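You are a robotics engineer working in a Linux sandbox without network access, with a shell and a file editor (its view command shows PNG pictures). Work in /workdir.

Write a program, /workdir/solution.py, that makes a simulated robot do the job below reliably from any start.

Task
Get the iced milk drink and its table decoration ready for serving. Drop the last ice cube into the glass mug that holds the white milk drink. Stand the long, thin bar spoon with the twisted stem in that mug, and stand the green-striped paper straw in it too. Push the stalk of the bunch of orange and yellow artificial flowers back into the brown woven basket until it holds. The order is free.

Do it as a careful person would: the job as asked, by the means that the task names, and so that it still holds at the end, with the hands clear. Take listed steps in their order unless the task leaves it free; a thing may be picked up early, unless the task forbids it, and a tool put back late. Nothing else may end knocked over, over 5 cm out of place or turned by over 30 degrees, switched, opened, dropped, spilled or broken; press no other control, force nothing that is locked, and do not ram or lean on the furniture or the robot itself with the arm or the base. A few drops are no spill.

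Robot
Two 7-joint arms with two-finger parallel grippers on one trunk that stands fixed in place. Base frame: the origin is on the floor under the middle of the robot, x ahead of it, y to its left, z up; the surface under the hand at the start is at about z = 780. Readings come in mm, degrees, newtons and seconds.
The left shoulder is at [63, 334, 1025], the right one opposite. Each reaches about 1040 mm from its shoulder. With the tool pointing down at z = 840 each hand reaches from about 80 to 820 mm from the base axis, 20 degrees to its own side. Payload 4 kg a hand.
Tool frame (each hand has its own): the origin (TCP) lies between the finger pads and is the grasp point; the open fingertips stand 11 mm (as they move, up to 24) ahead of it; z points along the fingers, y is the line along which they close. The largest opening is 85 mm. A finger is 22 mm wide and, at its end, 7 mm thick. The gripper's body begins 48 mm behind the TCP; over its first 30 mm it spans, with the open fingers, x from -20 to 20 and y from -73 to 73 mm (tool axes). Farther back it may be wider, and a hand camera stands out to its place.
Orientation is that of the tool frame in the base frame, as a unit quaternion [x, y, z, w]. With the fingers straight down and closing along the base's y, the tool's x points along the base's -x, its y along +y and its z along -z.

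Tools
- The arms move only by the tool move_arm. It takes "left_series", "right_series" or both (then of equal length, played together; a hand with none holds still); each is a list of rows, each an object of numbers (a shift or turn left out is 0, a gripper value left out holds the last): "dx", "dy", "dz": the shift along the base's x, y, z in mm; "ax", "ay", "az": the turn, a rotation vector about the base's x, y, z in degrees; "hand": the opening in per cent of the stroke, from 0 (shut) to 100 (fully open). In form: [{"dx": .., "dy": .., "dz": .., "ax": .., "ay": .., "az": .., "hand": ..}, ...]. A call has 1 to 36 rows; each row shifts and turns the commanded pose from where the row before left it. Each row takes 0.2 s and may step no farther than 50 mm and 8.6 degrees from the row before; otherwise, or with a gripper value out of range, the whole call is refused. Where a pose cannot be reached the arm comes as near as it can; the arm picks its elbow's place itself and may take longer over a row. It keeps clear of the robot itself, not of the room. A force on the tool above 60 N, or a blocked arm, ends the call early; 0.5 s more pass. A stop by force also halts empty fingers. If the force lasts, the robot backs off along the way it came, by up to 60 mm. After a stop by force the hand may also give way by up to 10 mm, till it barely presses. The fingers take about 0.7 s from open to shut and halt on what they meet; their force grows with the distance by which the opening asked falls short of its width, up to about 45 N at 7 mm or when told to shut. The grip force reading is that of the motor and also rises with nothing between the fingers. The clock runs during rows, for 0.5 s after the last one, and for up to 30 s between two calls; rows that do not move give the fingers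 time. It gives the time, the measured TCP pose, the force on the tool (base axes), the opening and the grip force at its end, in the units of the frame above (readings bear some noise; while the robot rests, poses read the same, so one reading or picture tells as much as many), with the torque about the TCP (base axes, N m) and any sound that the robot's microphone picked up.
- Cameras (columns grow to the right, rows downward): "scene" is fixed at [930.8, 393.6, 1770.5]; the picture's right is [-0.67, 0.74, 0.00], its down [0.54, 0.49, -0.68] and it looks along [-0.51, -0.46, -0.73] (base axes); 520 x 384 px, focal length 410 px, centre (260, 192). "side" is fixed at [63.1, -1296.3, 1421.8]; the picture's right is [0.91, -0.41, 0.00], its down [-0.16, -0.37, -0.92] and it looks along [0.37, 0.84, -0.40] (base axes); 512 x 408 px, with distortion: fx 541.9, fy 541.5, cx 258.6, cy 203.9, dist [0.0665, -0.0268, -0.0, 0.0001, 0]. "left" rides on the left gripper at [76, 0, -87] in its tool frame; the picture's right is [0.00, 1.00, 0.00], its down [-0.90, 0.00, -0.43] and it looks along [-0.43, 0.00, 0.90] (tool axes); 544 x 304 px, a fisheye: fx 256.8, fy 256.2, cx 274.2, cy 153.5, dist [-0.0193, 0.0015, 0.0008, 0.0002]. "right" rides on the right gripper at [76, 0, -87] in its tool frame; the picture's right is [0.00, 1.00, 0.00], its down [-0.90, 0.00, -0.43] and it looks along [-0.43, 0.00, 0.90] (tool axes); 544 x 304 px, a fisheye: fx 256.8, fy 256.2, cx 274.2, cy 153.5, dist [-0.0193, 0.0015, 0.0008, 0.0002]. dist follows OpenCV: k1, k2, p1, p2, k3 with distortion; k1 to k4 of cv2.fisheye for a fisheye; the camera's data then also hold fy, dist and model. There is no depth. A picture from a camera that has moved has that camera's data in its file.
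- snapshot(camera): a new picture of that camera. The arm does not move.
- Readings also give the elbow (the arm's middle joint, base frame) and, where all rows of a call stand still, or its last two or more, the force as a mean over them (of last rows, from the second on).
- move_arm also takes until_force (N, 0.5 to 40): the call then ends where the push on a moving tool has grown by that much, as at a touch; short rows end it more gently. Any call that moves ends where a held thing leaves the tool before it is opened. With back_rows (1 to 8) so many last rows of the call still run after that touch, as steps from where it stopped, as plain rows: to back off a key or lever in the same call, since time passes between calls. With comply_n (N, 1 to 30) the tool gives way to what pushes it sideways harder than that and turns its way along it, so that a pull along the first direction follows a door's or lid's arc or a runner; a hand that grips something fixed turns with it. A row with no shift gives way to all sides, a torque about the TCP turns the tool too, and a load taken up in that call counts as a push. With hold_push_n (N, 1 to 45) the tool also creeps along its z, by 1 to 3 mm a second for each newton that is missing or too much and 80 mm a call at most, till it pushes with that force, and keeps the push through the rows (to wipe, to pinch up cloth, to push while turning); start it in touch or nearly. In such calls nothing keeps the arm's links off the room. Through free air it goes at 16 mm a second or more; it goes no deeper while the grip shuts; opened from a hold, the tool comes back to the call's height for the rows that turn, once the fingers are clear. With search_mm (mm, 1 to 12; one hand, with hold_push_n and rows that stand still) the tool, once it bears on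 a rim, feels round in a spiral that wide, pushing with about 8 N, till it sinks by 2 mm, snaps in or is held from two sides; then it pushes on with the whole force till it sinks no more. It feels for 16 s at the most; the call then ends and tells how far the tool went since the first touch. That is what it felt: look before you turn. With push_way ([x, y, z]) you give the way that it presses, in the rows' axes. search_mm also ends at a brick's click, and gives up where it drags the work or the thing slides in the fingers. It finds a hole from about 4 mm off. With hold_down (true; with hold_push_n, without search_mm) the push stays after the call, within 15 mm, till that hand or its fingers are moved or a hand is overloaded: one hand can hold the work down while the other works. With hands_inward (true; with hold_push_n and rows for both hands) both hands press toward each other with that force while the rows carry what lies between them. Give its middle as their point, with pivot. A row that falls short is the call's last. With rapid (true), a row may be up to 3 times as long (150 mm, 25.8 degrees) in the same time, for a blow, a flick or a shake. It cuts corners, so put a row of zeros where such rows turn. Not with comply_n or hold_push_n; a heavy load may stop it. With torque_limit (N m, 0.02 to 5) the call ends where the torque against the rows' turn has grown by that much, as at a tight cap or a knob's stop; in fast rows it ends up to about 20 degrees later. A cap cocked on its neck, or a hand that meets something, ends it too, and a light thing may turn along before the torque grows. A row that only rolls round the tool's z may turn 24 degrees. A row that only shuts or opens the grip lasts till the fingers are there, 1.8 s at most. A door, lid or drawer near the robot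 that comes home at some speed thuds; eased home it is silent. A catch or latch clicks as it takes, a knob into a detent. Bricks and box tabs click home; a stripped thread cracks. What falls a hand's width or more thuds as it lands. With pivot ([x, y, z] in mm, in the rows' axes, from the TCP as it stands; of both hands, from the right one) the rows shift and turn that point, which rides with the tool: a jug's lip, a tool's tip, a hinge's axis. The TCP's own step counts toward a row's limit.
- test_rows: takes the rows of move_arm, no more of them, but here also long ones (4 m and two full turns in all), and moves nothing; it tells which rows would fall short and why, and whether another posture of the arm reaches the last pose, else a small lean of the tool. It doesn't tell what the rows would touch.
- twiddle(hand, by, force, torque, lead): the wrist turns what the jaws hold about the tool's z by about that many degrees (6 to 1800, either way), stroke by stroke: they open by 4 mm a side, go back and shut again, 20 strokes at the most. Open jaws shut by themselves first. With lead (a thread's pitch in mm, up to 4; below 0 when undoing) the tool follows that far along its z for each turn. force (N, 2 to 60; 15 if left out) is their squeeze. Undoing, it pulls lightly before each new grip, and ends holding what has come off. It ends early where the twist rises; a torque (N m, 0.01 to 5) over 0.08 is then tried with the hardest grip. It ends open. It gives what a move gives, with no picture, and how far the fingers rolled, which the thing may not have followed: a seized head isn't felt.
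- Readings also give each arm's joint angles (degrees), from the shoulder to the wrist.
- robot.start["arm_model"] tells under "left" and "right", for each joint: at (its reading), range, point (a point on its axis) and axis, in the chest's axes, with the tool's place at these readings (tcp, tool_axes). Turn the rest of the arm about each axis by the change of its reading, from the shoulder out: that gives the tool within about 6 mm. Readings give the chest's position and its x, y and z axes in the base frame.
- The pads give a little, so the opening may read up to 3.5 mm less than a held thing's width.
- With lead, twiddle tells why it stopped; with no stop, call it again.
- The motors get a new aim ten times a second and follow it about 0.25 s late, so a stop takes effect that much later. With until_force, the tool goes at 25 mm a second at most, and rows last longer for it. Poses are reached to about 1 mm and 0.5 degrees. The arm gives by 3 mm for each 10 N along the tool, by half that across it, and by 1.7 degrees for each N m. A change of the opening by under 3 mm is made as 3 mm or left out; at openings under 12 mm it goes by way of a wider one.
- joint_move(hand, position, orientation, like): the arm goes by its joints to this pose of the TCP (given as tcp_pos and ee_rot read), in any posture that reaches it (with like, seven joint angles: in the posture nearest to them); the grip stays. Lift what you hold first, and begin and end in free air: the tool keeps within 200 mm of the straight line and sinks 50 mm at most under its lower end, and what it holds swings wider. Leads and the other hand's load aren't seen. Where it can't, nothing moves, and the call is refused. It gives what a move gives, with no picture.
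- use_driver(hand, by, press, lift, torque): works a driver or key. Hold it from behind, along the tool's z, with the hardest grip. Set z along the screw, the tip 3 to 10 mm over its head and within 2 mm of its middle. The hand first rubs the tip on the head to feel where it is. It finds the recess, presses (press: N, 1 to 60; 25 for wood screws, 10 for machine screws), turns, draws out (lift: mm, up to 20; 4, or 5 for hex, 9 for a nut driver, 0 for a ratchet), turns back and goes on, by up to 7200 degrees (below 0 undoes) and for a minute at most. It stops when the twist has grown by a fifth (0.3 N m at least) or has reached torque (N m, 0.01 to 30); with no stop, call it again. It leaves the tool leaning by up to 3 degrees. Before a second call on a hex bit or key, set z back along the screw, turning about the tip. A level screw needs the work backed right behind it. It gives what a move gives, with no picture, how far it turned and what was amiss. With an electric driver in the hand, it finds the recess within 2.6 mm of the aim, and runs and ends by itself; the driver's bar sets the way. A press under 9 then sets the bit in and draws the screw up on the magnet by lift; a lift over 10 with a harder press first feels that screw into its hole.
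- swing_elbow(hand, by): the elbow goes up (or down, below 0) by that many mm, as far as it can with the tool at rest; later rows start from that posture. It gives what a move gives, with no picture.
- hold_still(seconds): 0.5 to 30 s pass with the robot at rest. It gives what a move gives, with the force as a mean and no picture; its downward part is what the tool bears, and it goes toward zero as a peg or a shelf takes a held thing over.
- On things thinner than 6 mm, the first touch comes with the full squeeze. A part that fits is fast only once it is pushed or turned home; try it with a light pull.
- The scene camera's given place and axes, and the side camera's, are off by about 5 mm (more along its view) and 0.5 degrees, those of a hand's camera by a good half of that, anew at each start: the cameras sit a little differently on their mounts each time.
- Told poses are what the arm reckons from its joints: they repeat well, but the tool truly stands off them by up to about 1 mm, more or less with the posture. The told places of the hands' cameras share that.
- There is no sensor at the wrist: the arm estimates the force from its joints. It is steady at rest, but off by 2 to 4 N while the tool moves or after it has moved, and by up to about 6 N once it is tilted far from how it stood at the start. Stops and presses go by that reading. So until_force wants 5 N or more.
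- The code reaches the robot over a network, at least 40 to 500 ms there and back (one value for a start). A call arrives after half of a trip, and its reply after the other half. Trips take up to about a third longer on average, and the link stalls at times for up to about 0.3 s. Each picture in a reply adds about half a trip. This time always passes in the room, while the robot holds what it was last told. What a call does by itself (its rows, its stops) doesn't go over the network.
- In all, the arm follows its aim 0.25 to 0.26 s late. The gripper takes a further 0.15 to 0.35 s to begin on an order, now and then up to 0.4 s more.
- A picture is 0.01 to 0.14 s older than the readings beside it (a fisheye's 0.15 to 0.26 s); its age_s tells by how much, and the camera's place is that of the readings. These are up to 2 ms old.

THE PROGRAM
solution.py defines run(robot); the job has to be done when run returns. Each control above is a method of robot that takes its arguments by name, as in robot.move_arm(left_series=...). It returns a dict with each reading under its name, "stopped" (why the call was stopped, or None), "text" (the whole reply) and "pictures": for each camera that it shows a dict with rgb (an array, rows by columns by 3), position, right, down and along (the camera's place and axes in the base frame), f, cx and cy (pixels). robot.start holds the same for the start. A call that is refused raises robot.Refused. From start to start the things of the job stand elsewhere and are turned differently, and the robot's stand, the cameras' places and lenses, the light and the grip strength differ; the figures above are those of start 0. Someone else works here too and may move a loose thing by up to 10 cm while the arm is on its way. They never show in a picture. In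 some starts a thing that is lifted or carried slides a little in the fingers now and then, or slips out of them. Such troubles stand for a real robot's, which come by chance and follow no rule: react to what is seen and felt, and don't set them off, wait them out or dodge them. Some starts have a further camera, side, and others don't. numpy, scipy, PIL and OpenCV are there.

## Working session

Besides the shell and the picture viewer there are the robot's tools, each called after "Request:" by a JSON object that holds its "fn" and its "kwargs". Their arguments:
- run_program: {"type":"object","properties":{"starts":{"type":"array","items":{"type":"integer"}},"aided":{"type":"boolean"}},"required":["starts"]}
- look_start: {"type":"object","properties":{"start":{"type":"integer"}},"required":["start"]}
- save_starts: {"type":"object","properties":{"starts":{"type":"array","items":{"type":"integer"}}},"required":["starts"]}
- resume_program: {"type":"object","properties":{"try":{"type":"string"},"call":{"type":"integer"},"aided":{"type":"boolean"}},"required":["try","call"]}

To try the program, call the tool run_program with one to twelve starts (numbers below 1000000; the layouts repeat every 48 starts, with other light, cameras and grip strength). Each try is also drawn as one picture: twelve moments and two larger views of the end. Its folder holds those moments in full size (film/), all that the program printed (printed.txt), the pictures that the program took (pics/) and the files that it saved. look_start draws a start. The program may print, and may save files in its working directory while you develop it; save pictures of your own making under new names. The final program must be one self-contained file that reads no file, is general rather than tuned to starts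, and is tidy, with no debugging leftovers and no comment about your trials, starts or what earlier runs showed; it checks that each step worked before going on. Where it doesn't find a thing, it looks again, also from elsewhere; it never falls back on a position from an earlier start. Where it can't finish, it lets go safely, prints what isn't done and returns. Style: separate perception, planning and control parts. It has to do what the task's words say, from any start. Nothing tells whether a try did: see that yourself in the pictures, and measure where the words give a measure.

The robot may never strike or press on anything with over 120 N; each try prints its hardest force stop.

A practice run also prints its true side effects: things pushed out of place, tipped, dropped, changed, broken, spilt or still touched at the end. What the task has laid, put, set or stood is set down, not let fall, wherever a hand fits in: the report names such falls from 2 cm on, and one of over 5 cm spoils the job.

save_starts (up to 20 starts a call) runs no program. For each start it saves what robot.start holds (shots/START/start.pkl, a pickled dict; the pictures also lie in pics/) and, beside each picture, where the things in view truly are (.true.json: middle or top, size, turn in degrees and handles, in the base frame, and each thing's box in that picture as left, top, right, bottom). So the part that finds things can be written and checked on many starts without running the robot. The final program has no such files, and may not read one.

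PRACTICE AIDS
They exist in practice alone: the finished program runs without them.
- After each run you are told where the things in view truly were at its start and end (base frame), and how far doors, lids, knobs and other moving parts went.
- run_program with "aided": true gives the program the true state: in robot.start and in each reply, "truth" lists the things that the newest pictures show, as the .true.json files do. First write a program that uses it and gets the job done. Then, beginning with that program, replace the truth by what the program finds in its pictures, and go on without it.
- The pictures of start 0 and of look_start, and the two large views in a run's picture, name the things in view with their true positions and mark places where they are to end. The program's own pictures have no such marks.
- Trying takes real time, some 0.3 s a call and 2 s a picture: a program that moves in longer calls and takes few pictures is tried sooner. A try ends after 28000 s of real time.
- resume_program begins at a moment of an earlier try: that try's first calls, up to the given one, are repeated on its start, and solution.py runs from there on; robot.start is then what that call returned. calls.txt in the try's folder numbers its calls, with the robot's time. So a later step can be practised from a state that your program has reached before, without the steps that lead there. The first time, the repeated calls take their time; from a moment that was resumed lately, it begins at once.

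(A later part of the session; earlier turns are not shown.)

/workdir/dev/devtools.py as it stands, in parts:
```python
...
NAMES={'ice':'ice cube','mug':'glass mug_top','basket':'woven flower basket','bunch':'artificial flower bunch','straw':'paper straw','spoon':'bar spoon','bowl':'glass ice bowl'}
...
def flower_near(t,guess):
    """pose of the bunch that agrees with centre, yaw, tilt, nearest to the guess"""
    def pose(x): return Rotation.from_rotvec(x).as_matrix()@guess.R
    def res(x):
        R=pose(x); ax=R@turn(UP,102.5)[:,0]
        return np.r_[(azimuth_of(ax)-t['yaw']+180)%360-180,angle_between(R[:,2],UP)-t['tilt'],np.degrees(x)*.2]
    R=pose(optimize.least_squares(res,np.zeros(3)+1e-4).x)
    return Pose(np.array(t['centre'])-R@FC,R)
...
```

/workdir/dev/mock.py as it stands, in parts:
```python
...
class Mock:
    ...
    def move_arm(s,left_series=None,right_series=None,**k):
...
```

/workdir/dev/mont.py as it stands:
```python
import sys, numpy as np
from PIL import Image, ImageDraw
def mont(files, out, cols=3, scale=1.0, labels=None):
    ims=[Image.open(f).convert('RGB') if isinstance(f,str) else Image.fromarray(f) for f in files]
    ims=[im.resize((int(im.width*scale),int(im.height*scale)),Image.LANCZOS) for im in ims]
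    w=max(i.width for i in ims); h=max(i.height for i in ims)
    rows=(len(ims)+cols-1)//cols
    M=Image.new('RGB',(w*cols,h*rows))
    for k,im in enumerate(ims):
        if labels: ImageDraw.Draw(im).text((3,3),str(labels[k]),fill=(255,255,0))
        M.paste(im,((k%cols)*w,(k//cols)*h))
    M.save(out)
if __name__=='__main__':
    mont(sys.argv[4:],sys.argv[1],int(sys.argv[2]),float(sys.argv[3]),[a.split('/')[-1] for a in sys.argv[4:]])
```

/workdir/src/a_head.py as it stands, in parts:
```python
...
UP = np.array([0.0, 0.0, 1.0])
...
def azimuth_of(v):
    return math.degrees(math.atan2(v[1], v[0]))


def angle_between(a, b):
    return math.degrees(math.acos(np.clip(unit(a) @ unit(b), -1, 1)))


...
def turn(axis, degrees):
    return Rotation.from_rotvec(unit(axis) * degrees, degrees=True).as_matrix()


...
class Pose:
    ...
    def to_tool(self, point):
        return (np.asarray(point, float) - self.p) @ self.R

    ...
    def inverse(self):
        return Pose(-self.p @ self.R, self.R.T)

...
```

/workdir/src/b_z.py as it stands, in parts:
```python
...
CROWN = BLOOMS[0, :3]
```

```bash
cd /workdir; ls runs | tail -30; ls runs/047_start100; for s in 100 101 102 103 104 105 106 107 108 109 110 111; do echo "== $s"; cat runs/047_start$s/printed.txt | cut -c1-200 | head -30; done
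```

```text
030_start1
031_start1
032_start1
033_start1
034_start1
035_start1
036_start1
037_start1
038_start1
039_start1
040_start1
041_start1
042_start1
043_start1
044_start1
045_start1
046_start13
046_start2
047_start100
047_start101
047_start102
047_start103
047_start104
047_start105
047_start106
047_start107
047_start108
047_start109
047_start110
047_start111
calls.txt
film
film.png
log.pkl
pics
printed.txt
solution.py
trace.txt
== 100
bunch: a thing slipped out of the right hand
Traceback (most recent call last):
  File "solution.py", line 940, in run
    Job(robot).run()
    ~~~~~~~~~~~~~~^^
  File "solution.py", line 708, in run
    step()
    ~~~~^^
  File "solution.py", line 835, in plant_bunch
    held = self.pick(holder, "bunch", stalk_grasps, STALK_OPENING, 0, (5, 12))
  File "solution.py", line 776, in pick
    near, grip, lifted = self.close_in(hand, name, options_for, opening)
                         ~~~~~~~~~~~~~^^^^^^^^^^^^^^^^^^^^^^^^^^^^^^^^^^
  File "solution.py", line 761, in close_in
    poses = self.travel(hand, options_for(self.whereabouts(name)), name)
  File "solution.py", line 723, in travel
    return self.bot.travel(hand, options, self.obstacles(target), shape)
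           ~~~~~~~~~~~~~~~^^^^^^^^^^^^^^^^^^^^^^^^^^^^^^^^^^^^^^^^^^^^^^
  File "solution.py", line 671, in travel
    ranked = self.planner.choose(hand, self.joints(hand), options, room, 600 * (attempt + 1))
  File "solution.py", line 332, in choose
    each = max(6, tries // len(options))
                  ~~~~~~^^~~~~~~~~~~~~~
ZeroDivisionError: integer division or modulo by zero
== 101
crown 19.6 tilt 3 slid 30 33 1 True 24.8
== 102
bunch: a thing slipped out of the left hand
held bunch [-1.1  0.1 -5.1] 9.7
short 3.4 [0.3, -3.2, 3.2]
crown 20.1 tilt 35 slid 5 7 3 False 2.3
straw: the fingers shut to 3.1 mm, which is not the straw
straw: the fingers shut to 3.7 mm, which is not the straw
straw: the fingers shut to 3.1 mm, which is not the straw
straw: the fingers shut to 4.0 mm, which is not the straw
straw: the fingers shut to 3.1 mm, which is not the straw
Not done: straw
== 103
crown 19.6 tilt 2 slid 30 34 1 True 27.7
straw: the fingers shut to 3.1 mm, which is not the straw
straw: the fingers shut to 0.0 mm, which is not the straw
straw: the fingers shut to 0.0 mm, which is not the straw
straw: the fingers shut to 0.0 mm, which is not the straw
straw: the fingers shut to 0.0 mm, which is not the straw
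Not done: straw
== 104
crown 19.5 tilt 20 slid 32 35 1 True 23.3
== 105
held bunch [-2.1  1.6 -1.3] 2.0
crown 19.5 tilt 54 slid 31 34 3 True 2.5
straw: the fingers shut to 3.6 mm, which is not the straw
straw: the fingers shut to 0.0 mm, which is not the straw
straw: the fingers shut to 2.6 mm, which is not the straw
straw: the fingers shut to 2.6 mm, which is not the straw
straw: the fingers shut to 3.3 mm, which is not the straw
Not done: straw
== 106
bunch: the fingers missed the berry ball
Traceback (most recent call last):
  File "solution.py", line 708, in run
    step()
    ~~~~^^
  File "solution.py", line 885, in plant_bunch
    raise Trouble("the fingers missed the berry ball")
<run_path>.Trouble: the fingers missed the berry ball

During handling of the above exception, another exception occurred:

Traceback (most recent call last):
  File "solution.py", line 940, in run
    Job(robot).run()
    ~~~~~~~~~~~~~~^^
  File "solution.py", line 712, in run
    self.recover()
    ~~~~~~~~~~~~^^
  File "solution.py", line 804, in recover
    self.let_go(hand, max(bot.width(hand), 30))
    ~~~~~~~~~~~^^^^^^^^^^^^^^^^^^^^^^^^^^^^^^^^
  File "solution.py", line 798, in let_go
    self.bot.grip(hand, opening)
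    ~~~~~~~~~~~~~^^^^^^^^^^^^^^^
  File "solution.py", line 649, in grip
    self.send(hand, [{"hand": float(np.clip(100 * opening / self.STROKE, 0, 100))}])
== 107
crown 19.7 tilt 54 slid 30 33 2 True 26.9
straw: the fingers shut to 3.6 mm, which is not the straw
straw: the fingers shut to 0.0 mm, which is not the straw
straw: the fingers shut to 3.1 mm, which is not the straw
straw: the fingers shut to 3.6 mm, which is not the straw
held straw [-413.  -35. -309.] 109 80.0
held spoon [ 0. -3. -2.] 68 -144.0
== 108
crown 19.7 tilt 20 slid 32 35 1 True 18.9
== 109
crown 19.6 tilt 20 slid 34 35 1 True 23.3
straw: the fingers shut to 4.0 mm, which is not the straw
straw: the fingers shut to 3.6 mm, which is not the straw
== 110
bunch: a thing slipped out of the right hand
bunch: the left arm finds no way to where it is needed
bunch: the left arm finds no way to where it is needed
bunch: the left arm finds no way to where it is needed
bunch: the left arm finds no way to where it is needed
Not done: bunch
== 111
crown 19.5 tilt 19 slid 32 35 1 True 23.1
```

```bash
cd /workdir; for s in 100 101 102 103 104 105 106 107 108 109 110 111; do echo "== $s"; grep -A6 "at straw" runs/047_start$s/trace.txt | grep -o "w [0-9.]* [0-9.]*.*" | cut -c1-80 | tr '\n' '|'; echo; done; cat dev/showlog.py dev/tr.py dev/load.py
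```

```text
== 100

== 101
w 41 right at straw|w 5.6 6.1|w 42 right shut straw|w 5.6 5.9|w 43 right up straw|w 5.6 6.1|
== 102
w 51 right at straw|w 3.1 38.0 stops so far: 1|w 27.9 0.0 stops so far: 1|w 27.9 0.2 stops so far: 1|w 52 left recover|w 30.4 0.1 stops so far: 1|w 30.4 0.1 stops so far: 1|w 56 right at straw|w 3.7 4.4 stops so far: 1|w 27.9 0.1 stops so far: 1|w 27.9 0.0 stops so far: 1|w 57 left recover|w 85.2 0.1 stops so far: 1|w 85.2 0.1 stops so far: 1|w 61 right at straw|w 3.1 0.4 stops so far: 1|w 27.9 0.2 stops so far: 1|w 27.9 0.1 stops so far: 1|w 62 left recover|w 85.2 0.1 stops so far: 1|w 85.2 0.1 stops so far: 1|w 66 right at straw|w 4.0 4.9 stops so far: 1|w 27.9 0.2 stops so far: 1|w 27.9 0.1 stops so far: 1|w 67 left recover|w 85.2 0.0 stops so far: 1|w 85.2 0.1 stops so far: 1|w 71 right at straw|w 3.1 0.2 stops so far: 1|w 27.9 0.1 stops so far: 1|w 27.9 0.1 stops so far: 1|w 72 left recover|w 85.2 0.1 stops so far: 1|w 85.2 0.1 stops so far: 1|
== 103
w 39 right at straw|w 3.1 37.2|w 28.0 0.1|w 28.0 0.0|w 40 left recover|w 30.4 0.1|w 30.4 0.2|w 44 right at straw|w 0.0 1.5|w 28.0 0.0|w 28.0 0.0|w 45 left recover|w 84.7 0.0|w 84.7 0.0|w 49 right at straw|w 0.0 0.0|w 28.0 0.0|w 28.0 0.1|w 50 left recover|w 84.7 0.0|w 84.7 0.1|w 54 right at straw|w 0.0 31.7|w 28.0 0.0|w 28.0 0.1|w 55 left recover|w 84.7 0.1|w 84.7 0.0|w 59 right at straw|w 0.0 32.2|w 28.0 0.1|w 28.0 0.0|w 60 left recover|w 84.7 0.2|w 84.7 0.0|
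== 104
w 39 right at straw|w 5.6 6.4|w 40 right shut straw|w 5.6 6.1|w 41 right up straw|w 5.6 6.3|
== 105
w 39 right at straw|w 3.6 33.9 stops so far: 1|w 28.1 0.1 stops so far: 1|w 28.1 0.1 stops so far: 1|w 40 left recover|w 30.4 0.1 stops so far: 1|w 30.4 0.1 stops so far: 1|w 44 right at straw|w 0.0 0.2 stops so far: 1|w 28.1 0.1 stops so far: 1|w 28.1 0.1 stops so far: 1|w 45 left recover|w 85.1 0.1 stops so far: 1|w 85.1 0.0 stops so far: 1|w 49 right at straw|w 2.6 0.1 stops so far: 1|w 28.4 0.0 stops so far: 1|w 28.4 0.0 stops so far: 1|w 50 left recover|w 85.1 0.1 stops so far: 1|w 85.1 0.1 stops so far: 1|w 54 right at straw|w 2.6 3.4 stops so far: 1|w 28.1 0.0 stops so far: 1|w 28.1 0.1 stops so far: 1|w 55 left recover|w 85.1 0.1 stops so far: 1|w 85.1 0.0 stops so far: 1|w 59 right at straw|w 3.3 0.2 stops so far: 1|w 28.1 0.1 stops so far: 1|w 28.1 0.1 stops so far: 1|w 60 left recover|w 85.1 0.0 stops so far: 1|w 85.1 0.1 stops so far: 1|
== 106

== 107
w 41 right at straw|w 3.6 41.1|w 28.1 0.0|w 28.1 0.2|w 42 left recover|w 30.5 0.1|w 30.5 0.0|w 46 right at straw|w 0.0 10.2|w 28.1 0.1|w 28.1 0.0|w 47 left recover|w 84.7 0.2|w 84.7 0.1|w 52 right at straw|w 3.1 8.2|w 28.1 0.0|w 28.1 0.1|w 53 left recover|w 84.7 0.0|w 84.7 0.1|w 57 right at straw|w 3.6 0.1|w 27.6 0.1|w 27.6 0.1|w 58 left recover|w 84.7 0.0|w 84.7 0.0|w 62 right at straw|w 4.8 0.2|w 63 right shut straw|w 4.8 0.1|w 64 right up straw|w 4.8 0.1|
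== 108
w 41 right at straw|w 5.4 11.0|w 42 right shut straw|w 5.4 9.7|w 43 right up straw|w 5.4 10.1|
== 109
w 39 right at straw|w 4.0 36.4|w 28.1 0.0|w 28.1 0.1|w 40 left recover|w 30.4 0.0|w 30.4 0.0|w 44 right at straw|w 3.6 0.3|w 28.4 0.0|w 28.4 0.1|w 45 left recover|w 84.8 0.0|w 84.8 0.0|w 49 right at straw|w 4.8 6.8|w 50 right shut straw|w 4.8 6.8|w 51 right up straw|w 4.8 6.6|
== 110
w 43 right at straw|w 5.5 9.0 stops so far: 1|w 44 right shut straw|w 5.5 8.6 stops so far: 1|w 45 right up straw|w 5.5 8.9 stops so far: 1|
== 111
w 39 right at straw|w 5.7 7.2|w 40 right shut straw|w 5.7 7.3|w 41 right up straw|w 5.7 7.2|
"""showlog.py RUN 'tag,tag|idx' cols scale [gamma]"""
import pickle,sys,glob
sys.path.insert(0,'dev')
from mont import mont
import numpy as np
ims=[];lab=[]
for run in sys.argv[1].split(','):
    d=sorted(glob.glob(f'runs/{run}'))[0]; L=pickle.load(open(d+'/log.pkl','rb'))
    g=float(sys.argv[5]) if len(sys.argv)>5 else 1
    for k,e in enumerate(L):
        if any((t.isdigit() and int(t)==k) or (not t.isdigit() and t in e['tag']) for t in sys.argv[2].split(',')):
            ims.append(((e['picture']['rgb']/255.)**g*255).astype(np.uint8)); lab.append(f"{d[5:]} {k} {e['hand']} {e['tag']}")
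mont(ims,'tmp/m.png',int(sys.argv[3]),float(sys.argv[4]),lab)
"""tr.py RUN names [from to]: truth per view"""
import pickle,sys,glob
d=sorted(glob.glob(f'runs/{sys.argv[1]}'))[0]; L=pickle.load(open(d+'/log.pkl','rb'))
a,b=(int(sys.argv[3]),int(sys.argv[4])) if len(sys.argv)>3 else (0,999)
last={}
for k,e in list(enumerate(L))[a:b]:
    out=[]
    for n,t in e['truth'].items():
        if any(x in n for x in sys.argv[2].split(',')) and 'centre' in t:
            s=f"{[int(x) for x in t['centre']]} y{int(t.get('yaw',0))} t{t.get('tilt')}"
            if last.get(n)!=s: out.append(n.split()[-1]+' '+s)
            last[n]=s
    if out: print(k,e['hand'],e['tag'],*out)
import glob,sys
sys.path.insert(0,'/workdir/dev')
for f in sorted(glob.glob('/workdir/src/*.py')): exec(compile(open(f).read(),f,'exec'))
exec(open('/workdir/dev/devtools.py').read())
np.set_printoptions(precision=2,suppress=True,linewidth=200)
def start(n): return pickle.load(open(f'/workdir/shots/{n}/start.pkl','rb'))
```

```bash
cd /workdir; for s in 101 102 103 104 105 107 108 109 110 111; do echo "== $s"; grep -B1 -A1 "at straw" runs/047_start$s/trace.txt | grep rows | sed 's/q \[[^]]*\]//; s/stops so far.*//' | cut -c1-170 | head -6; done
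```

```text
== 101
[325.4] rows right 11 {'until_force': 12} p [292.4, -121.8, 804.7]  F [-0.2, 0.2, 0.2] w 28.0 0.1
[329.0] rows right 1 p [292.5, -121.9, 804.9]  F [-0.3, 0.4, 0.4] w 5.6 6.1
== 102
[374.1] rows right 11 {'until_force': 12} p [529.0, -201.8, 803.7]  F [-1.0, 0.1, 2.5] w 28.5 0.2 
[376.6] rows right 1 p [529.2, -201.6, 804.2]  F [-1.2, -0.4, 2.2] w 3.1 38.0 
[410.5] rows right 11 {'until_force': 12} p [532.8, -199.7, 803.9]  F [-1.0, 0.1, 1.5] w 27.9 0.2 
[413.1] rows right 1 p [533.1, -199.6, 805.3]  F [-0.7, -0.3, 2.4] w 3.7 4.4 
[444.2] rows right 11 {'until_force': 12} p [533.9, -199.4, 804.6]  F [-2.2, 1.0, 0.1] w 27.6 0.0 
[446.6] rows right 1 p [534.4, -199.1, 805.7]  F [-1.0, 0.8, 1.5] w 3.1 0.4 
== 103
[281.0] rows right 11 {'until_force': 12} p [297.0, -132.2, 804.4]  F [0.0, 0.5, 0.9] w 28.0 0.1
[284.1] rows right 1 p [297.1, -132.2, 804.7]  F [-0.1, 0.4, 0.9] w 3.1 37.2
[319.4] rows right 11 {'until_force': 12} p [295.3, -135.1, 804.8]  F [-0.3, 0.6, 1.7] w 27.6 0.0
[322.1] rows right 1 p [295.7, -134.3, 806.1]  F [-0.3, -0.3, 4.7] w 0.0 1.5
[355.9] rows right 11 {'until_force': 12} p [297.3, -134.1, 804.6]  F [0.4, -0.8, 2.1] w 28.0 0.0
[359.7] rows right 1 p [297.3, -133.8, 806.2]  F [-1.3, -0.3, 6.3] w 0.0 0.0
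== 104
[283.9] rows right 11 {'until_force': 12} p [414.6, -166.4, 804.3]  F [0.9, -0.7, -0.5] w 28.0 0.0
[286.6] rows right 1 p [414.5, -166.1, 804.7]  F [0.8, -0.6, -0.7] w 5.6 6.4
== 105
[303.9] rows right 11 {'until_force': 12} p [605.8, -17.7, 804.1]  F [0.1, -1.7, 0.8] w 28.1 0.2 
[307.1] rows right 1 p [605.8, -17.7, 804.6]  F [0.2, -1.6, 0.8] w 3.6 33.9 
[347.0] rows right 11 {'until_force': 12} p [609.7, -18.8, 804.1]  F [0.5, -1.3, 1.5] w 28.4 0.0 
[350.9] rows right 1 p [610.0, -18.3, 805.7]  F [0.6, -1.7, 3.5] w 0.0 0.2 
[390.6] rows right 11 {'until_force': 12} p [610.6, -18.4, 804.3]  F [0.7, 0.0, 3.5] w 27.7 0.1 
[394.6] rows right 1 p [610.8, -18.4, 805.4]  F [1.0, 0.5, 2.2] w 2.6 0.1 
== 107
[307.1] rows right 11 {'until_force': 12} p [540.5, -127.7, 804.4]  F [-0.8, 1.1, 0.4] w 28.3 0.0
[310.1] rows right 1 p [540.8, -127.6, 804.7]  F [0.2, 0.0, 3.1] w 3.6 41.1
[345.9] rows right 11 {'until_force': 12} p [535.6, -126.5, 804.4]  F [0.2, 0.8, -0.3] w 28.3 0.1
[348.8] rows right 1 p [538.2, -124.7, 810.0]  F [1.7, 2.3, 4.1] w 0.0 10.2
[388.1] rows right 11 {'until_force': 12} p [557.3, -130.8, 804.4]  F [0.0, -0.9, 0.0] w 28.3 0.0
[391.4] rows right 1 p [557.3, -130.8, 804.9]  F [-0.2, -1.8, -0.3] w 3.1 8.2
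== 108
[328.4] rows right 11 {'until_force': 12} p [447.6, -209.8, 804.1]  F [-0.6, -1.2, -1.1] w 28.6 0.1
[331.6] rows right 1 p [447.6, -209.5, 804.5]  F [-0.1, -0.5, -1.8] w 5.4 11.0
== 109
[263.8] rows right 11 {'until_force': 12} p [522.7, -241.5, 803.8]  F [-1.6, 1.6, 1.7] w 28.4 0.1
[266.6] rows right 1 p [522.8, -241.3, 804.3]  F [-1.8, 1.6, 1.8] w 4.0 36.4
[298.6] rows right 11 {'until_force': 12} p [526.2, -242.1, 804.5]  F [1.6, 1.6, 0.9] w 27.6 0.1
[300.9] rows right 1 p [526.5, -241.6, 805.6]  F [0.0, 1.7, 1.1] w 3.6 0.3
[331.3] rows right 11 {'until_force': 12} p [526.1, -241.5, 803.7]  F [-1.7, 1.1, 0.2] w 28.1 0.1
[333.8] rows right 1 p [526.2, -241.6, 804.2]  F [-1.7, 1.1, 0.0] w 4.8 6.8
== 110
[391.3] rows right 11 {'until_force': 12} p [481.9, -160.0, 804.5]  F [0.1, 0.7, 1.2] w 28.7 0.1 
[394.9] rows right 1 p [481.9, -160.1, 804.8]  F [0.1, 0.8, 1.2] w 5.5 9.0 
== 111
[312.7] rows right 11 {'until_force': 12} p [485.7, -199.7, 803.8]  F [0.3, -1.2, 0.0] w 27.9 0.1
[315.8] rows right 1 p [486.2, -199.7, 804.6]  F [0.0, -1.6, 0.5] w 5.7 7.2
```

```bash
cd /workdir; rm -f tmp/m.png; python dev/showlog.py 047_start103,047_start101 "at straw,shut straw,up straw" 3 0.9
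```

```text
(no output)
```

View /workdir/tmp/m.png

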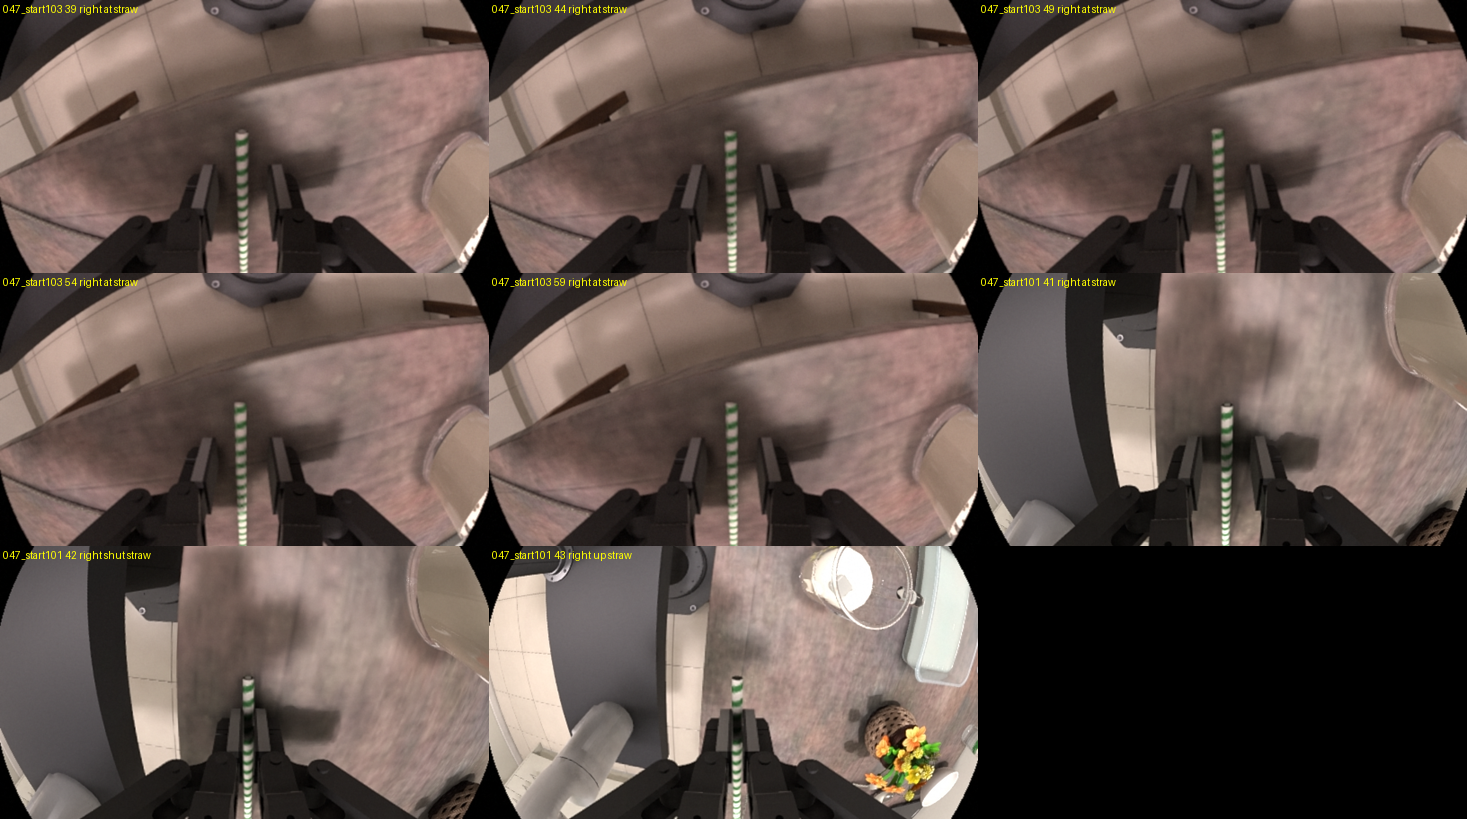

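```bash
cd /workdir; cp solution.py tmp/sol_047.py; cat > solution.py <<'EOF'
def run(robot):
    def g(mm, rows=1):
        r = robot.move_arm(right_series=[{"hand": 100*mm/85}]*rows)
        return r["right_width"], r["right_grip_force"], r["clock"]
    for via in (28, 14, 9):
        print("via", via)
        for ask in (6.5, 6, 5.5, 5, 4.5, 4.1, 3.5, 3):
            out = []
            for k in range(4):
                g(28)
                if via != 28: v = g(via)
                else: v = (28,)
                w = g(ask)
                out.append(f"{v[0]}>{w[0]}({w[1]})")
            print(ask, *out)
EOF
```

```text
(no output)
```

Request:
{"fn": "run_program", "kwargs": {"starts": [101,103], "aided": true}}

```text
start 101: the program ran to its end; ended at 399 s after 256 calls; force stops 0; side effects: none; picture: runs/048_start101/film.png
truly, at the start (base frame, mm): ice cube middle [772.0, -374.0, 796.0], turned 143.0 degrees; glass mug middle [428.0, -18.0, 846.0], turned 1.0 degrees; bar spoon middle [360.0, -497.0, 784.0], turned -88.0 degrees; glass mug top [404.0, -18.0, 791.0], turned 1.0 degrees; paper straw middle [301.0, -191.0, 783.0], turned -83.0 degrees; woven flower basket middle [597.0, -241.0, 826.0], turned -39.0 degrees; artificial flower bunch middle [428.0, 204.0, 836.0], turned -138.0 degrees; clear plastic tub middle [650.0, 0.0, 812.0], turned -88.0 degrees; coconut jelly middle [649.0, 0.0, 790.0]
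truly, at the end (base frame, mm): ice cube middle [772.0, -374.0, 796.0], turned 143.0 degrees; glass mug middle [428.0, -18.0, 846.0], turned 1.0 degrees; bar spoon middle [360.0, -497.0, 784.0], turned -88.0 degrees; glass mug top [404.0, -18.0, 791.0], turned 1.0 degrees; paper straw middle [301.0, -191.0, 783.0], turned -83.0 degrees; woven flower basket middle [597.0, -241.0, 826.0], turned -39.0 degrees; artificial flower bunch middle [428.0, 204.0, 836.0], turned -138.0 degrees; clear plastic tub middle [650.0, 0.0, 812.0], turned -88.0 degrees; coconut jelly middle [649.0, 0.0, 790.0]
via 28
6.5 28>6.9(0.1) 28>6.0(0.1) 28>6.0(0.0) 28>6.4(0.1)
6 28>6.9(0.2) 28>6.0(0.1) 28>5.6(0.1) 28>5.6(0.1)
5.5 28>5.2(0.1) 28>6.0(0.0) 28>4.3(0.2) 28>5.2(0.0)
5 28>4.1(0.0) 28>4.3(0.3) 28>4.8(0.0) 28>4.1(0.1)
4.5 28>4.1(0.1) 28>4.3(0.1) 28>4.8(0.0) 28>3.6(0.1)
4.1 28>3.2(0.0) 28>4.3(0.1) 28>4.8(0.1) 28>3.6(0.0)
3.5 28>3.2(0.1) 28>2.4(0.1) 28>3.2(0.1) 28>2.4(0.1)
3 28>3.2(0.1) 28>2.0(0.1) 28>2.4(0.0) 28>2.8(0.1)
via 14
6.5 13.6>5.6(0.0) 14.4>6.9(0.0) 14.0>6.0(0.1) 14.0>6.0(0.0)
6 14.0>6.4(0.1) 14.4>6.9(0.0) 13.6>5.6(0.0) 13.6>5.2(0.1)
5.5 14.4>4.8(0.0) 13.6>5.2(0.1) 14.4>4.8(0.0) 13.6>5.2(0.1)
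5 14.4>4.8(0.1) 13.6>5.6(0.1) 13.6>5.2(0.1) 14.4>4.8(0.1)
4.5 14.0>3.6(0.0) 13.6>3.6(0.0) 13.6>5.2(0.1) 14.4>4.8(0.1)
4.1 13.6>3.2(0.0) 14.4>4.8(0.1) 14.0>3.6(0.1) 13.6>3.6(0.0)
3.5 13.6>3.2(0.0) 14.0>2.4(0.1) 14.4>2.8(0.1) 14.0>4.1(0.0)
3 14.0>4.1(0.0) 14.0>4.1(0.0) 14.0>4.1(0.0) 14.0>3.6(0.1)
via 9
6.5 9.7>7.1(0.1) 8.4>5.6(0.0) 9.2>7.1(0.1) 8.0>8.0(0.1)
6 8.4>5.2(0.1) 8.4>6.9(0.0) 9.7>5.2(0.2) 8.8>5.6(0.0)
5.5 9.2>5.6(0.0) 9.7>5.2(0.0) 8.8>6.0(0.0) 9.7>5.6(0.0)
5 9.7>4.3(0.1) 8.4>5.2(0.0) 8.8>4.8(0.1) 9.7>6.0(0.0)
4.5 9.9>3.6(0.1) 9.7>5.2(0.1) 8.4>5.2(0.0) 8.4>4.3(0.0)
4.1 8.8>4.1(0.1) 8.0>4.3(0.1) 8.8>3.2(0.0) 8.8>3.6(0.1)
3.5 9.2>4.1(0.0) 8.4>2.8(0.0) 8.0>4.3(0.1) 8.8>4.1(0.2)
3 8.4>3.2(0.0) 8.4>2.8(0.1) 9.9>3.6(0.0) 9.7>3.2(0.1)

start 103: the program ran to its end; ended at 349 s after 256 calls; force stops 0; side effects: none; picture: runs/048_start103/film.png
truly, at the start (base frame, mm): ice cube middle [772.0, -324.0, 796.0], turned 143.0 degrees; glass mug middle [371.0, 46.0, 846.0], turned 30.0 degrees; bar spoon middle [307.0, -358.0, 784.0], turned 72.0 degrees; glass mug top [350.0, 34.0, 791.0], turned 30.0 degrees; paper straw middle [364.0, -150.0, 783.0], turned -15.0 degrees; woven flower basket middle [582.0, -221.0, 826.0], turned -166.0 degrees; artificial flower bunch middle [428.0, 254.0, 836.0], turned -138.0 degrees; clear plastic tub middle [650.0, 50.0, 812.0], turned -88.0 degrees
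truly, at the end (base frame, mm): ice cube middle [772.0, -324.0, 796.0], turned 143.0 degrees; glass mug middle [371.0, 46.0, 846.0], turned 30.0 degrees; bar spoon middle [307.0, -358.0, 784.0], turned 72.0 degrees; glass mug top [350.0, 34.0, 791.0], turned 30.0 degrees; paper straw middle [364.0, -150.0, 783.0], turned -15.0 degrees; woven flower basket middle [582.0, -221.0, 826.0], turned -166.0 degrees; artificial flower bunch middle [428.0, 254.0, 836.0], turned -138.0 degrees; clear plastic tub middle [650.0, 50.0, 812.0], turned -88.0 degrees
via 28
6.5 28>6.6(0.1) 28>5.6(0.1) 28>5.6(0.0) 28>7.3(0.0)
6 28>6.3(0.0) 28>5.2(0.2) 28>5.9(0.0) 28>6.3(0.1)
5.5 28>4.9(0.0) 28>5.9(0.0) 28>5.9(0.1) 28>6.3(0.0)
5 28>4.9(0.0) 28>5.6(0.0) 28>5.6(0.1) 28>5.6(0.0)
4.5 28>4.9(0.1) 28>3.8(0.1) 28>3.8(0.0) 28>3.5(0.0)
4.1 28>3.5(0.0) 28>3.1(0.0) 28>4.9(0.1) 28>3.5(0.1)
3.5 28>3.5(0.1) 28>3.1(0.0) 28>2.8(0.1) 28>3.5(0.0)
3 28>3.5(0.2) 28>3.1(0.1) 28>2.8(0.0) 28>3.5(0.1)
via 14
6.5 13.6>5.6(0.0) 14.3>6.6(0.1) 14.0>5.9(0.1) 14.0>5.9(0.0)
6 14.0>5.9(0.0) 14.0>6.3(0.2) 14.3>6.6(0.0) 14.0>5.9(0.0)
5.5 14.0>5.9(0.0) 14.0>5.9(0.1) 14.0>5.9(0.1) 14.0>5.9(0.0)
5 14.0>5.9(0.1) 14.0>5.9(0.1) 14.0>5.6(0.1) 13.6>5.6(0.1)
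4.5 13.6>5.2(0.1) 14.3>4.5(0.0) 14.3>5.2(0.0) 14.0>3.8(0.2)
4.1 14.0>4.5(0.1) 14.3>4.9(0.0) 13.6>3.5(0.1) 13.6>3.1(0.1)
3.5 14.3>2.8(0.0) 14.0>3.5(0.1) 13.6>3.5(0.1) 13.6>3.1(0.1)
3 14.0>2.4(0.0) 14.3>3.1(0.0) 14.0>2.1(0.0) 14.0>2.4(0.2)
via 9
6.5 8.8>7.3(0.0) 8.4>7.3(0.1) 8.4>6.3(0.1) 8.8>5.9(0.0)
6 10.1>5.9(0.0) 10.1>5.9(0.1) 8.0>6.3(0.0) 8.8>5.9(0.0)
5.5 9.4>5.6(0.1) 9.4>4.9(0.1) 8.0>6.3(0.1) 8.8>5.6(0.0)
5 8.8>4.5(0.0) 9.1>5.2(0.1) 8.8>5.6(0.1) 9.1>4.9(0.0)
4.5 9.4>5.2(0.1) 8.4>5.2(0.1) 8.4>5.2(0.0) 8.4>4.9(0.1)
4.1 10.1>3.5(0.1) 9.4>3.1(0.1) 8.8>3.1(0.0) 8.8>3.8(0.1)
3.5 9.4>3.5(0.0) 9.1>2.8(0.0) 9.4>3.5(0.1) 9.1>2.8(0.0)
3 9.4>3.1(0.1) 8.4>2.4(0.0) 8.8>2.4(0.0) 8.4>2.1(0.1)
```

```bash
cd /workdir; for s in 100 110 106; do echo "== $s"; python dev/tr.py 047_start$s bunch,basket 22 38; grep -A14 "at crown" runs/047_start$s/trace.txt | sed 's/q \[[^]]*\]//' | cut -c1-230 | head -16; done; rm -f tmp/m.png; python dev/showlog.py 047_start100,047_start110,047_start106 "near bunch,at crown,shut crown,backed" 4 0.7
```

```text
== 100
22 left up bunch basket [867, -129, 826] y-172 t0 bunch [478, 304, 1036] y-138 t55
24 left hover hole bunch [848, -130, 1042] y-98 t11
25 left slit 40 bunch [861, -146, 957] y-98 t11
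26 left slit 15 bunch [866, -151, 932] y-98 t9
27 left entered basket [869, -133, 826] y-172 t0 bunch [862, -147, 908] y-98 t9
28 right hover bunch basket [869, -132, 826] y-172 t0 bunch [858, -141, 911] y-97 t3
31 left recover basket [868, -131, 826] y-173 t0 bunch [859, -143, 911] y-92 t5
32 right recover bunch [855, -146, 920] y-91 t8
33 left side bunch bunch [984, -200, 850] y-154 t160
    view 30 right at crown
[233.3] rows right 1 p [854.9, -134.1, 990.5]  F [-0.8, 2.7, 0.3] w 19.6 18.9 stopped in row 1 (right hand): the held thing left the tool; the commanded pose is now the measured one
    view 31 left recover
[236.0] rows left 1 p [858.7, -119.9, 879.6]  F [0.6, -0.4, -1.3] w 30.5 0.1
[238.1] rows left 6 p [850.3, -120.7, 911.6]  F [-1.1, -1.4, -0.4] w 30.8 0.7 stops so far: 1 stopped in row 6 (left hand): the arm was blocked; the commanded pose is now the measured one
    view 32 right recover
[240.9] rows right 1 p [855.6, -132.1, 997.9]  F [-0.1, 0.8, -1.3] w 30.5 0.1 stops so far: 1
[241.9] rows right 2 p [854.9, -132.8, 1046.3]  F [0.5, 0.8, -2.6] w 30.5 0.1 stops so far: 1
[243.6] rows left 1 p [849.4, -119.9, 904.6]  F [0.0, -1.0, -0.8] w 85.1 0.0 stops so far: 1
    ranked left 4 [(3, 26), (3, 26), (3, 27), (3, 27)]
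[245.6] hop left p [809.7, 5.0, 999.6]  F [0.2, -1.4, -2.0] w 85.1 0.1 stops so far: 1
[247.6] hop left p [722.0, 189.4, 1047.0]  F [1.5, 0.2, -0.5] w 85.1 0.1 stops so far: 1
[249.5] hop left p [562.9, 383.1, 1095.0]  F [0.6, 0.0, 0.9] w 85.1 0.0 stops so far: 1
[251.6] hop left p [329.5, 499.8, 1150.2]  F [-0.2, -0.8, 0.7] w 85.1 0.1 stops so far: 1
[253.3] rows right 1 p [854.6, -132.5, 1047.6]  F [1.7, 1.1, -1.7] w 85.1 0.0 stops so far: 1
== 110
22 left up bunch basket [885, -165, 826] y-86 t0 bunch [479, 254, 1036] y-138 t55
23 right above basket bunch [478, 254, 1036] y-138 t55
24 left hover hole bunch [867, -165, 1041] y-99 t11
25 left slit 40 bunch [879, -181, 956] y-99 t10
26 left slit 15 bunch [884, -187, 932] y-99 t10
27 left entered basket [887, -167, 826] y-86 t0 bunch [880, -183, 908] y-99 t10
28 right hover bunch basket [887, -167, 826] y-87 t0 bunch [875, -177, 912] y-98 t4
31 left recover basket [886, -167, 826] y-87 t0 bunch [876, -178, 911] y-96 t5
32 right recover basket [884, -167, 826] y-87 t0 bunch [871, -179, 918] y-96 t8
33 left recover basket [886, -163, 826] y-86 t0
    view 30 right at crown
[278.3] rows right 1 p [871.3, -172.5, 988.5]  F [1.4, -0.3, 3.1] w 19.7 36.4 stopped in row 1 (right hand): the held thing left the tool; the commanded pose is now the measured one
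    view 31 left recover
[281.7] rows left 1 p [876.6, -155.0, 881.1]  F [1.6, -0.7, -1.8] w 29.6 0.0
[284.0] rows left 6 p [868.0, -154.8, 898.6]  F [-1.3, 0.5, -3.2] w 29.6 0.8 stops so far: 1 stopped in row 6 (left hand): the arm was blocked; the commanded pose is now the measured one
    view 32 right recover
[287.4] rows right 1 p [871.2, -171.1, 994.3]  F [1.2, -1.3, 0.5] w 29.6 0.1 stops so far: 1
[288.8] rows right 2 p [871.0, -171.0, 1045.3]  F [2.5, -2.2, 2.1] w 29.6 0.1 stops so far: 1
[290.7] rows left 1 p [867.1, -153.9, 892.5]  F [2.2, 0.2, -0.9] w 85.3 0.0 stops so far: 1
    ranked left 4 [(0, 27), (0, 27), (3, 28), (3, 28)]
[293.1] hop left p [819.4, -25.3, 958.9]  F [1.8, 0.3, -1.1] w 85.3 0.1 stops so far: 1
[295.9] hop left p [739.7, 187.8, 1017.5]  F [1.8, -0.7, -1.2] w 85.3 0.0 stops so far: 1
[297.9] hop left p [573.4, 396.7, 1093.1]  F [1.9, -0.8, -1.7] w 85.3 0.0 stops so far: 1
[300.7] hop left p [330.3, 500.3, 1149.6]  F [1.6, -1.0, -1.0] w 85.3 0.0 stops so far: 1
[302.6] rows right 1 p [871.0, -171.2, 1046.2]  F [2.4, -1.6, 0.9] w 85.3 0.1 stops so far: 1
== 106
22 left up bunch basket [798, -163, 826] y-14 t0 bunch [529, 254, 1036] y-139 t55
24 left hover hole bunch [781, -163, 1043] y-102 t11
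25 left slit 40 bunch [793, -179, 958] y-102 t11
26 left slit 15 bunch [797, -184, 932] y-102 t10
27 left entered basket [802, -165, 826] y-14 t0 bunch [794, -180, 907] y-102 t10
28 right hover bunch bunch [790, -174, 912] y-101 t4
29 right near bunch bunch [790, -173, 912] y-101 t4
30 right at crown basket [804, -163, 826] y-14 t0 bunch [792, -168, 911] y-104 t3
31 right shut crown basket [802, -162, 826] y-11 t0 bunch [795, -169, 909] y-129 t10
    view 30 right at crown
[231.5] rows right 1 p [789.2, -167.6, 991.4]  F [-2.6, -0.8, 6.9] w 0.0 31.3
    view 31 right shut crown
    view 32 left recover
[235.1] rows left 1 p [791.0, -152.2, 880.6]  F [-0.9, 0.1, 0.5] w 30.4 0.1 stopped in row 1 (right hand): the held thing left the tool; the commanded pose is now the measured one
```

View /workdir/tmp/m.png

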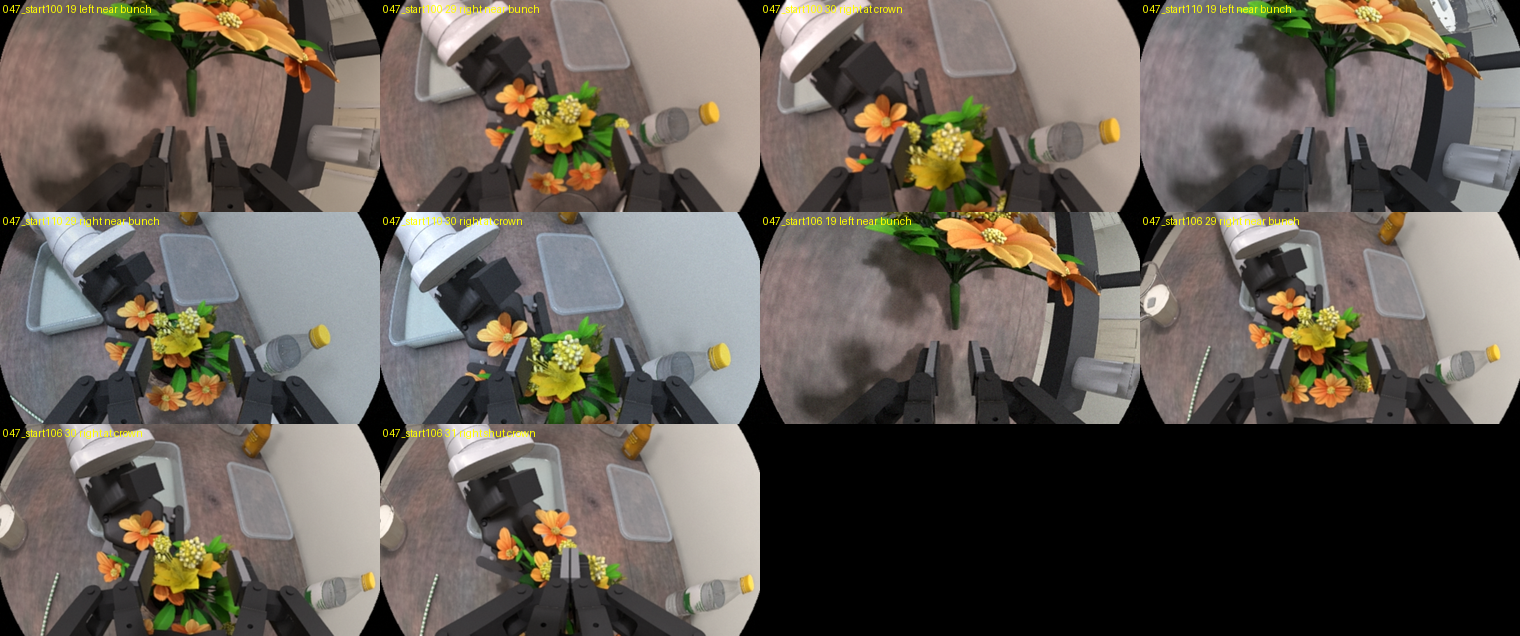

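```bash
cd /workdir; cat > tmp/c1.py <<'EOF'
exec(open('dev/load.py').read())
for d in sorted(glob.glob('runs/046_*')+glob.glob('runs/047_*')):
    L=pickle.load(open(d+'/log.pkl','rb'))
    for k,e in enumerate(L):
        if e['tag']=='at crown':
            n=L[k-1]; t=n['truth'][NAMES['bunch']]
            guess=Pose(np.zeros(3),turn(UP,t['yaw']-102.5))
            B=flower_near(t,guess); T=Pose(*e['tool']); rel=B.inverse()*T
            ch=lambda x:(np.array(x['truth'][NAMES['bunch']]['centre'])-t['centre'],x['truth'][NAMES['bunch']]['yaw']-t['yaw'])
            print(d[5:],'basket',np.array(n['truth'][NAMES['basket']]['centre'][:2]) if NAMES['basket'] in n['truth'] else '', 'tilt',round(angle_between(rel.z,-UP)),'az',round(azimuth_of(rel.z)),'y az',round(azimuth_of(rel.R[:,1])),'y rise',round(np.degrees(np.arcsin(rel.R[2,1]))),'crown',rel.to_tool(CROWN).round(0),'at',*ch(e),'shut',*ch(L[k+1]))
EOF
python tmp/c1.py; cat dev/mock.py; cat dev/lay.py
```

```text
046_start13 basket [ 764. -168.] tilt 29 az -124 y az 158 y rise 6 crown [-1. -1. 17.] at [0. 0. 0.] 0.0 shut [-6.  3.  0.] -11.0
046_start2 basket [ 947. -153.] tilt 51 az -130 y az 161 y rise 24 crown [-2. -1. 16.] at [0. 2. 0.] -1.0 shut [ 1.  0. -1.] 2.0
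047_start100 basket [ 869. -132.] tilt 44 az -104 y az -175 y rise 17 crown [ 0. -0. 19.] at [0. 0. 0.] 0.0 shut [ 1. -2.  0.] 5.0
047_start101 basket [ 598. -244.] tilt 3 az -162 y az -122 y rise 2 crown [ 0.  3. 20.] at [0. 0. 0.] 0.0 shut [0. 1. 0.] -3.0
047_start102 basket [ 866. -104.] tilt 36 az -175 y az 84 y rise -8 crown [-2.  0. 22.] at [1. 1. 0.] 1.0 shut [1. 2. 0.] 0.0
047_start103 basket [ 584. -225.] tilt 2 az -175 y az -123 y rise 1 crown [ 0.  3. 19.] at [0. 0. 0.] 0.0 shut [ 0.  0. -1.] -1.0
047_start104 basket [ 659. -211.] tilt 24 az 152 y az 59 y rise -1 crown [-0. -1. 18.] at [0. 0. 0.] 0.0 shut [1. 1. 0.] 0.0
047_start105 basket [ 941. -121.] tilt 54 az -116 y az 169 y rise 20 crown [ 1. -0. 18.] at [0. 0. 0.] 0.0 shut [2. 0. 0.] 4.0
047_start106 basket [ 802. -165.] tilt 52 az -86 y az -161 y rise 19 crown [-1.  1. 21.] at [ 2.  5. -1.] -3.0 shut [ 5.  4. -3.] -28.0
047_start107 basket [ 844. -128.] tilt 52 az -90 y az -164 y rise 19 crown [ 1.  1. 19.] at [0. 0. 0.] 0.0 shut [1. 0. 0.] 2.0
047_start108 basket [ 696. -195.] tilt 24 az 154 y az 63 y rise -1 crown [ 0. -1. 18.] at [0. 0. 0.] 0.0 shut [ 0.  0. -1.] 0.0
047_start109 basket [ 764. -169.] tilt 24 az 148 y az 61 y rise 1 crown [-0. -1. 18.] at [0. 0. 0.] 0.0 shut [1. 1. 1.] 0.0
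047_start110 basket [ 887. -167.] tilt 53 az -102 y az -176 y rise 20 crown [ 0.  0. 18.] at [0. 0. 0.] 0.0 shut [ 1. -1. -1.] 2.0
047_start111 basket [ 659. -122.] tilt 24 az 160 y az 69 y rise -1 crown [-0. -2. 19.] at [0. 0. 0.] 0.0 shut [0. 0. 0.] 0.0
"""ideal kinematic stand-in, to catch planner failures before a real try:  python dev/mock.py START.."""
import sys,pickle,json,runpy,os,copy,time
import numpy as np
from scipy.spatial.transform import Rotation
exec(open('/workdir/dev/lay.py').read())
os.chdir('/workdir/tmp')
G={}; exec(compile(open('/workdir/solution.py').read(),'solution.py','exec'),G); G['find']=G['true_find']
G['true_held']=lambda bot,held:held; G['true_stick']=lambda bot,n,held:held; G['save_log']=lambda:0; G['print']=lambda *a,**k:None if k or a[0] in ('short','slid','pressed','crown','Not done:') else print('   ',*a,*(['after',G['LOG'][-1]['tag']] if ':' in a[0] else []))
tf=G['true_find']; G['find']=lambda n,v,near: near if near is not None else tf(n,v,near)
class Mock:
    class Refused(Exception): pass
    def __init__(s,n):
        s.start=pickle.load(open(f'/workdir/shots/{n}/start.pkl','rb')); T=layout(n)
        T.setdefault('glass ice bowl',{'name':'glass ice bowl','centre':list(np.array(T['ice cube']['centre'])+[28,-21,2])})
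        T.setdefault('glass mug_top',{'name':'glass mug','top':T['glass mug']['centre']})
        s.start['text']='heard: snap'; s.start['truth']=list(T.values())
        s.pl=G['Planner'](s.start); s.r=dict(s.start); s.calls=0
    def put(s,h,q):
        s.calls+=1
        P=s.pl.arms[h].pose(q); s.r=dict(s.r); s.r[h+'_joint angles']=list(q); s.r[h+'_tcp_pos']=list(P.p); s.r[h+'_ee_rot']=list(Rotation.from_matrix(P.R).as_quat()); return s.r
    def move_arm(s,left_series=None,right_series=None,**k):
        for h,rows in (('left',left_series),('right',right_series)):
            if not rows: continue
            q=np.array([s.r[h+'_joint angles']]); P=s.pl.arms[h].pose(q[0]); p,R=P.p,P.R; short=0
            for r in rows:
                p=p+[r.get(k,0) for k in ('dx','dy','dz')]; R=Rotation.from_rotvec([r.get(k,0) for k in ('ax','ay','az')],degrees=True).as_matrix()@R
                q,ok=s.pl.arms[h].solve(p[None],R[None],q,5,0); short+=not ok[0]
                if 'hand' in r: s.r[h+'_width']={'ice':25,'bunch':8.5,'crown':20,'spoon':4}[G['LOG'][-1]['tag'].split()[-1]] if r['hand']==0 else max(5.4,r['hand']*.85)
            if short: print('    MOCK short',h,short,'after',G['LOG'][-1]['tag'])
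            s.put(h,q[0])
        return s.r
    def joint_move(s,hand,position,orientation,like): return s.put(hand,np.array(like))
    def snapshot(s,camera): return s.r
    def hold_still(s,seconds): return s.r
for n in sys.argv[1:]:
    t=time.time(); m=Mock(int(n)); print('s'+n,end=' '); G['Job'].ATTEMPTS=1; G['run'](m); G['LOG'].clear()
import json,pickle
def layout(n):
    T={}
    for c in ('scene','side','left','right'):
        for x in json.load(open(f'/workdir/shots/{n}/pics/000_{c}.true.json'))['things']:
            T.setdefault(x['name']+('' if 'centre' in x else '_top'),x)
    if 'ice cube' in T: o=np.array(T['ice cube']['centre'])-[772,-374,796]
    elif 'clear plastic tub' in T: o=np.array(T['clear plastic tub']['centre'])-[650,0,812]
    else: o=np.array(T['artificial flower bunch']['centre'])-[428,204,836]
    T.setdefault('ice cube',{'name':'ice cube','centre':list(o+[772,-374,796]),'yaw':143})
    T.setdefault('artificial flower bunch',{'name':'artificial flower bunch','centre':list(o+[428,204,836]),'yaw':-138,'tilt':55,'foot_top_z':[715,957]})
    T.setdefault('clear plastic tub',{'name':'clear plastic tub','centre':list(o+[650,0,812]),'yaw':-88})
    return T
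```

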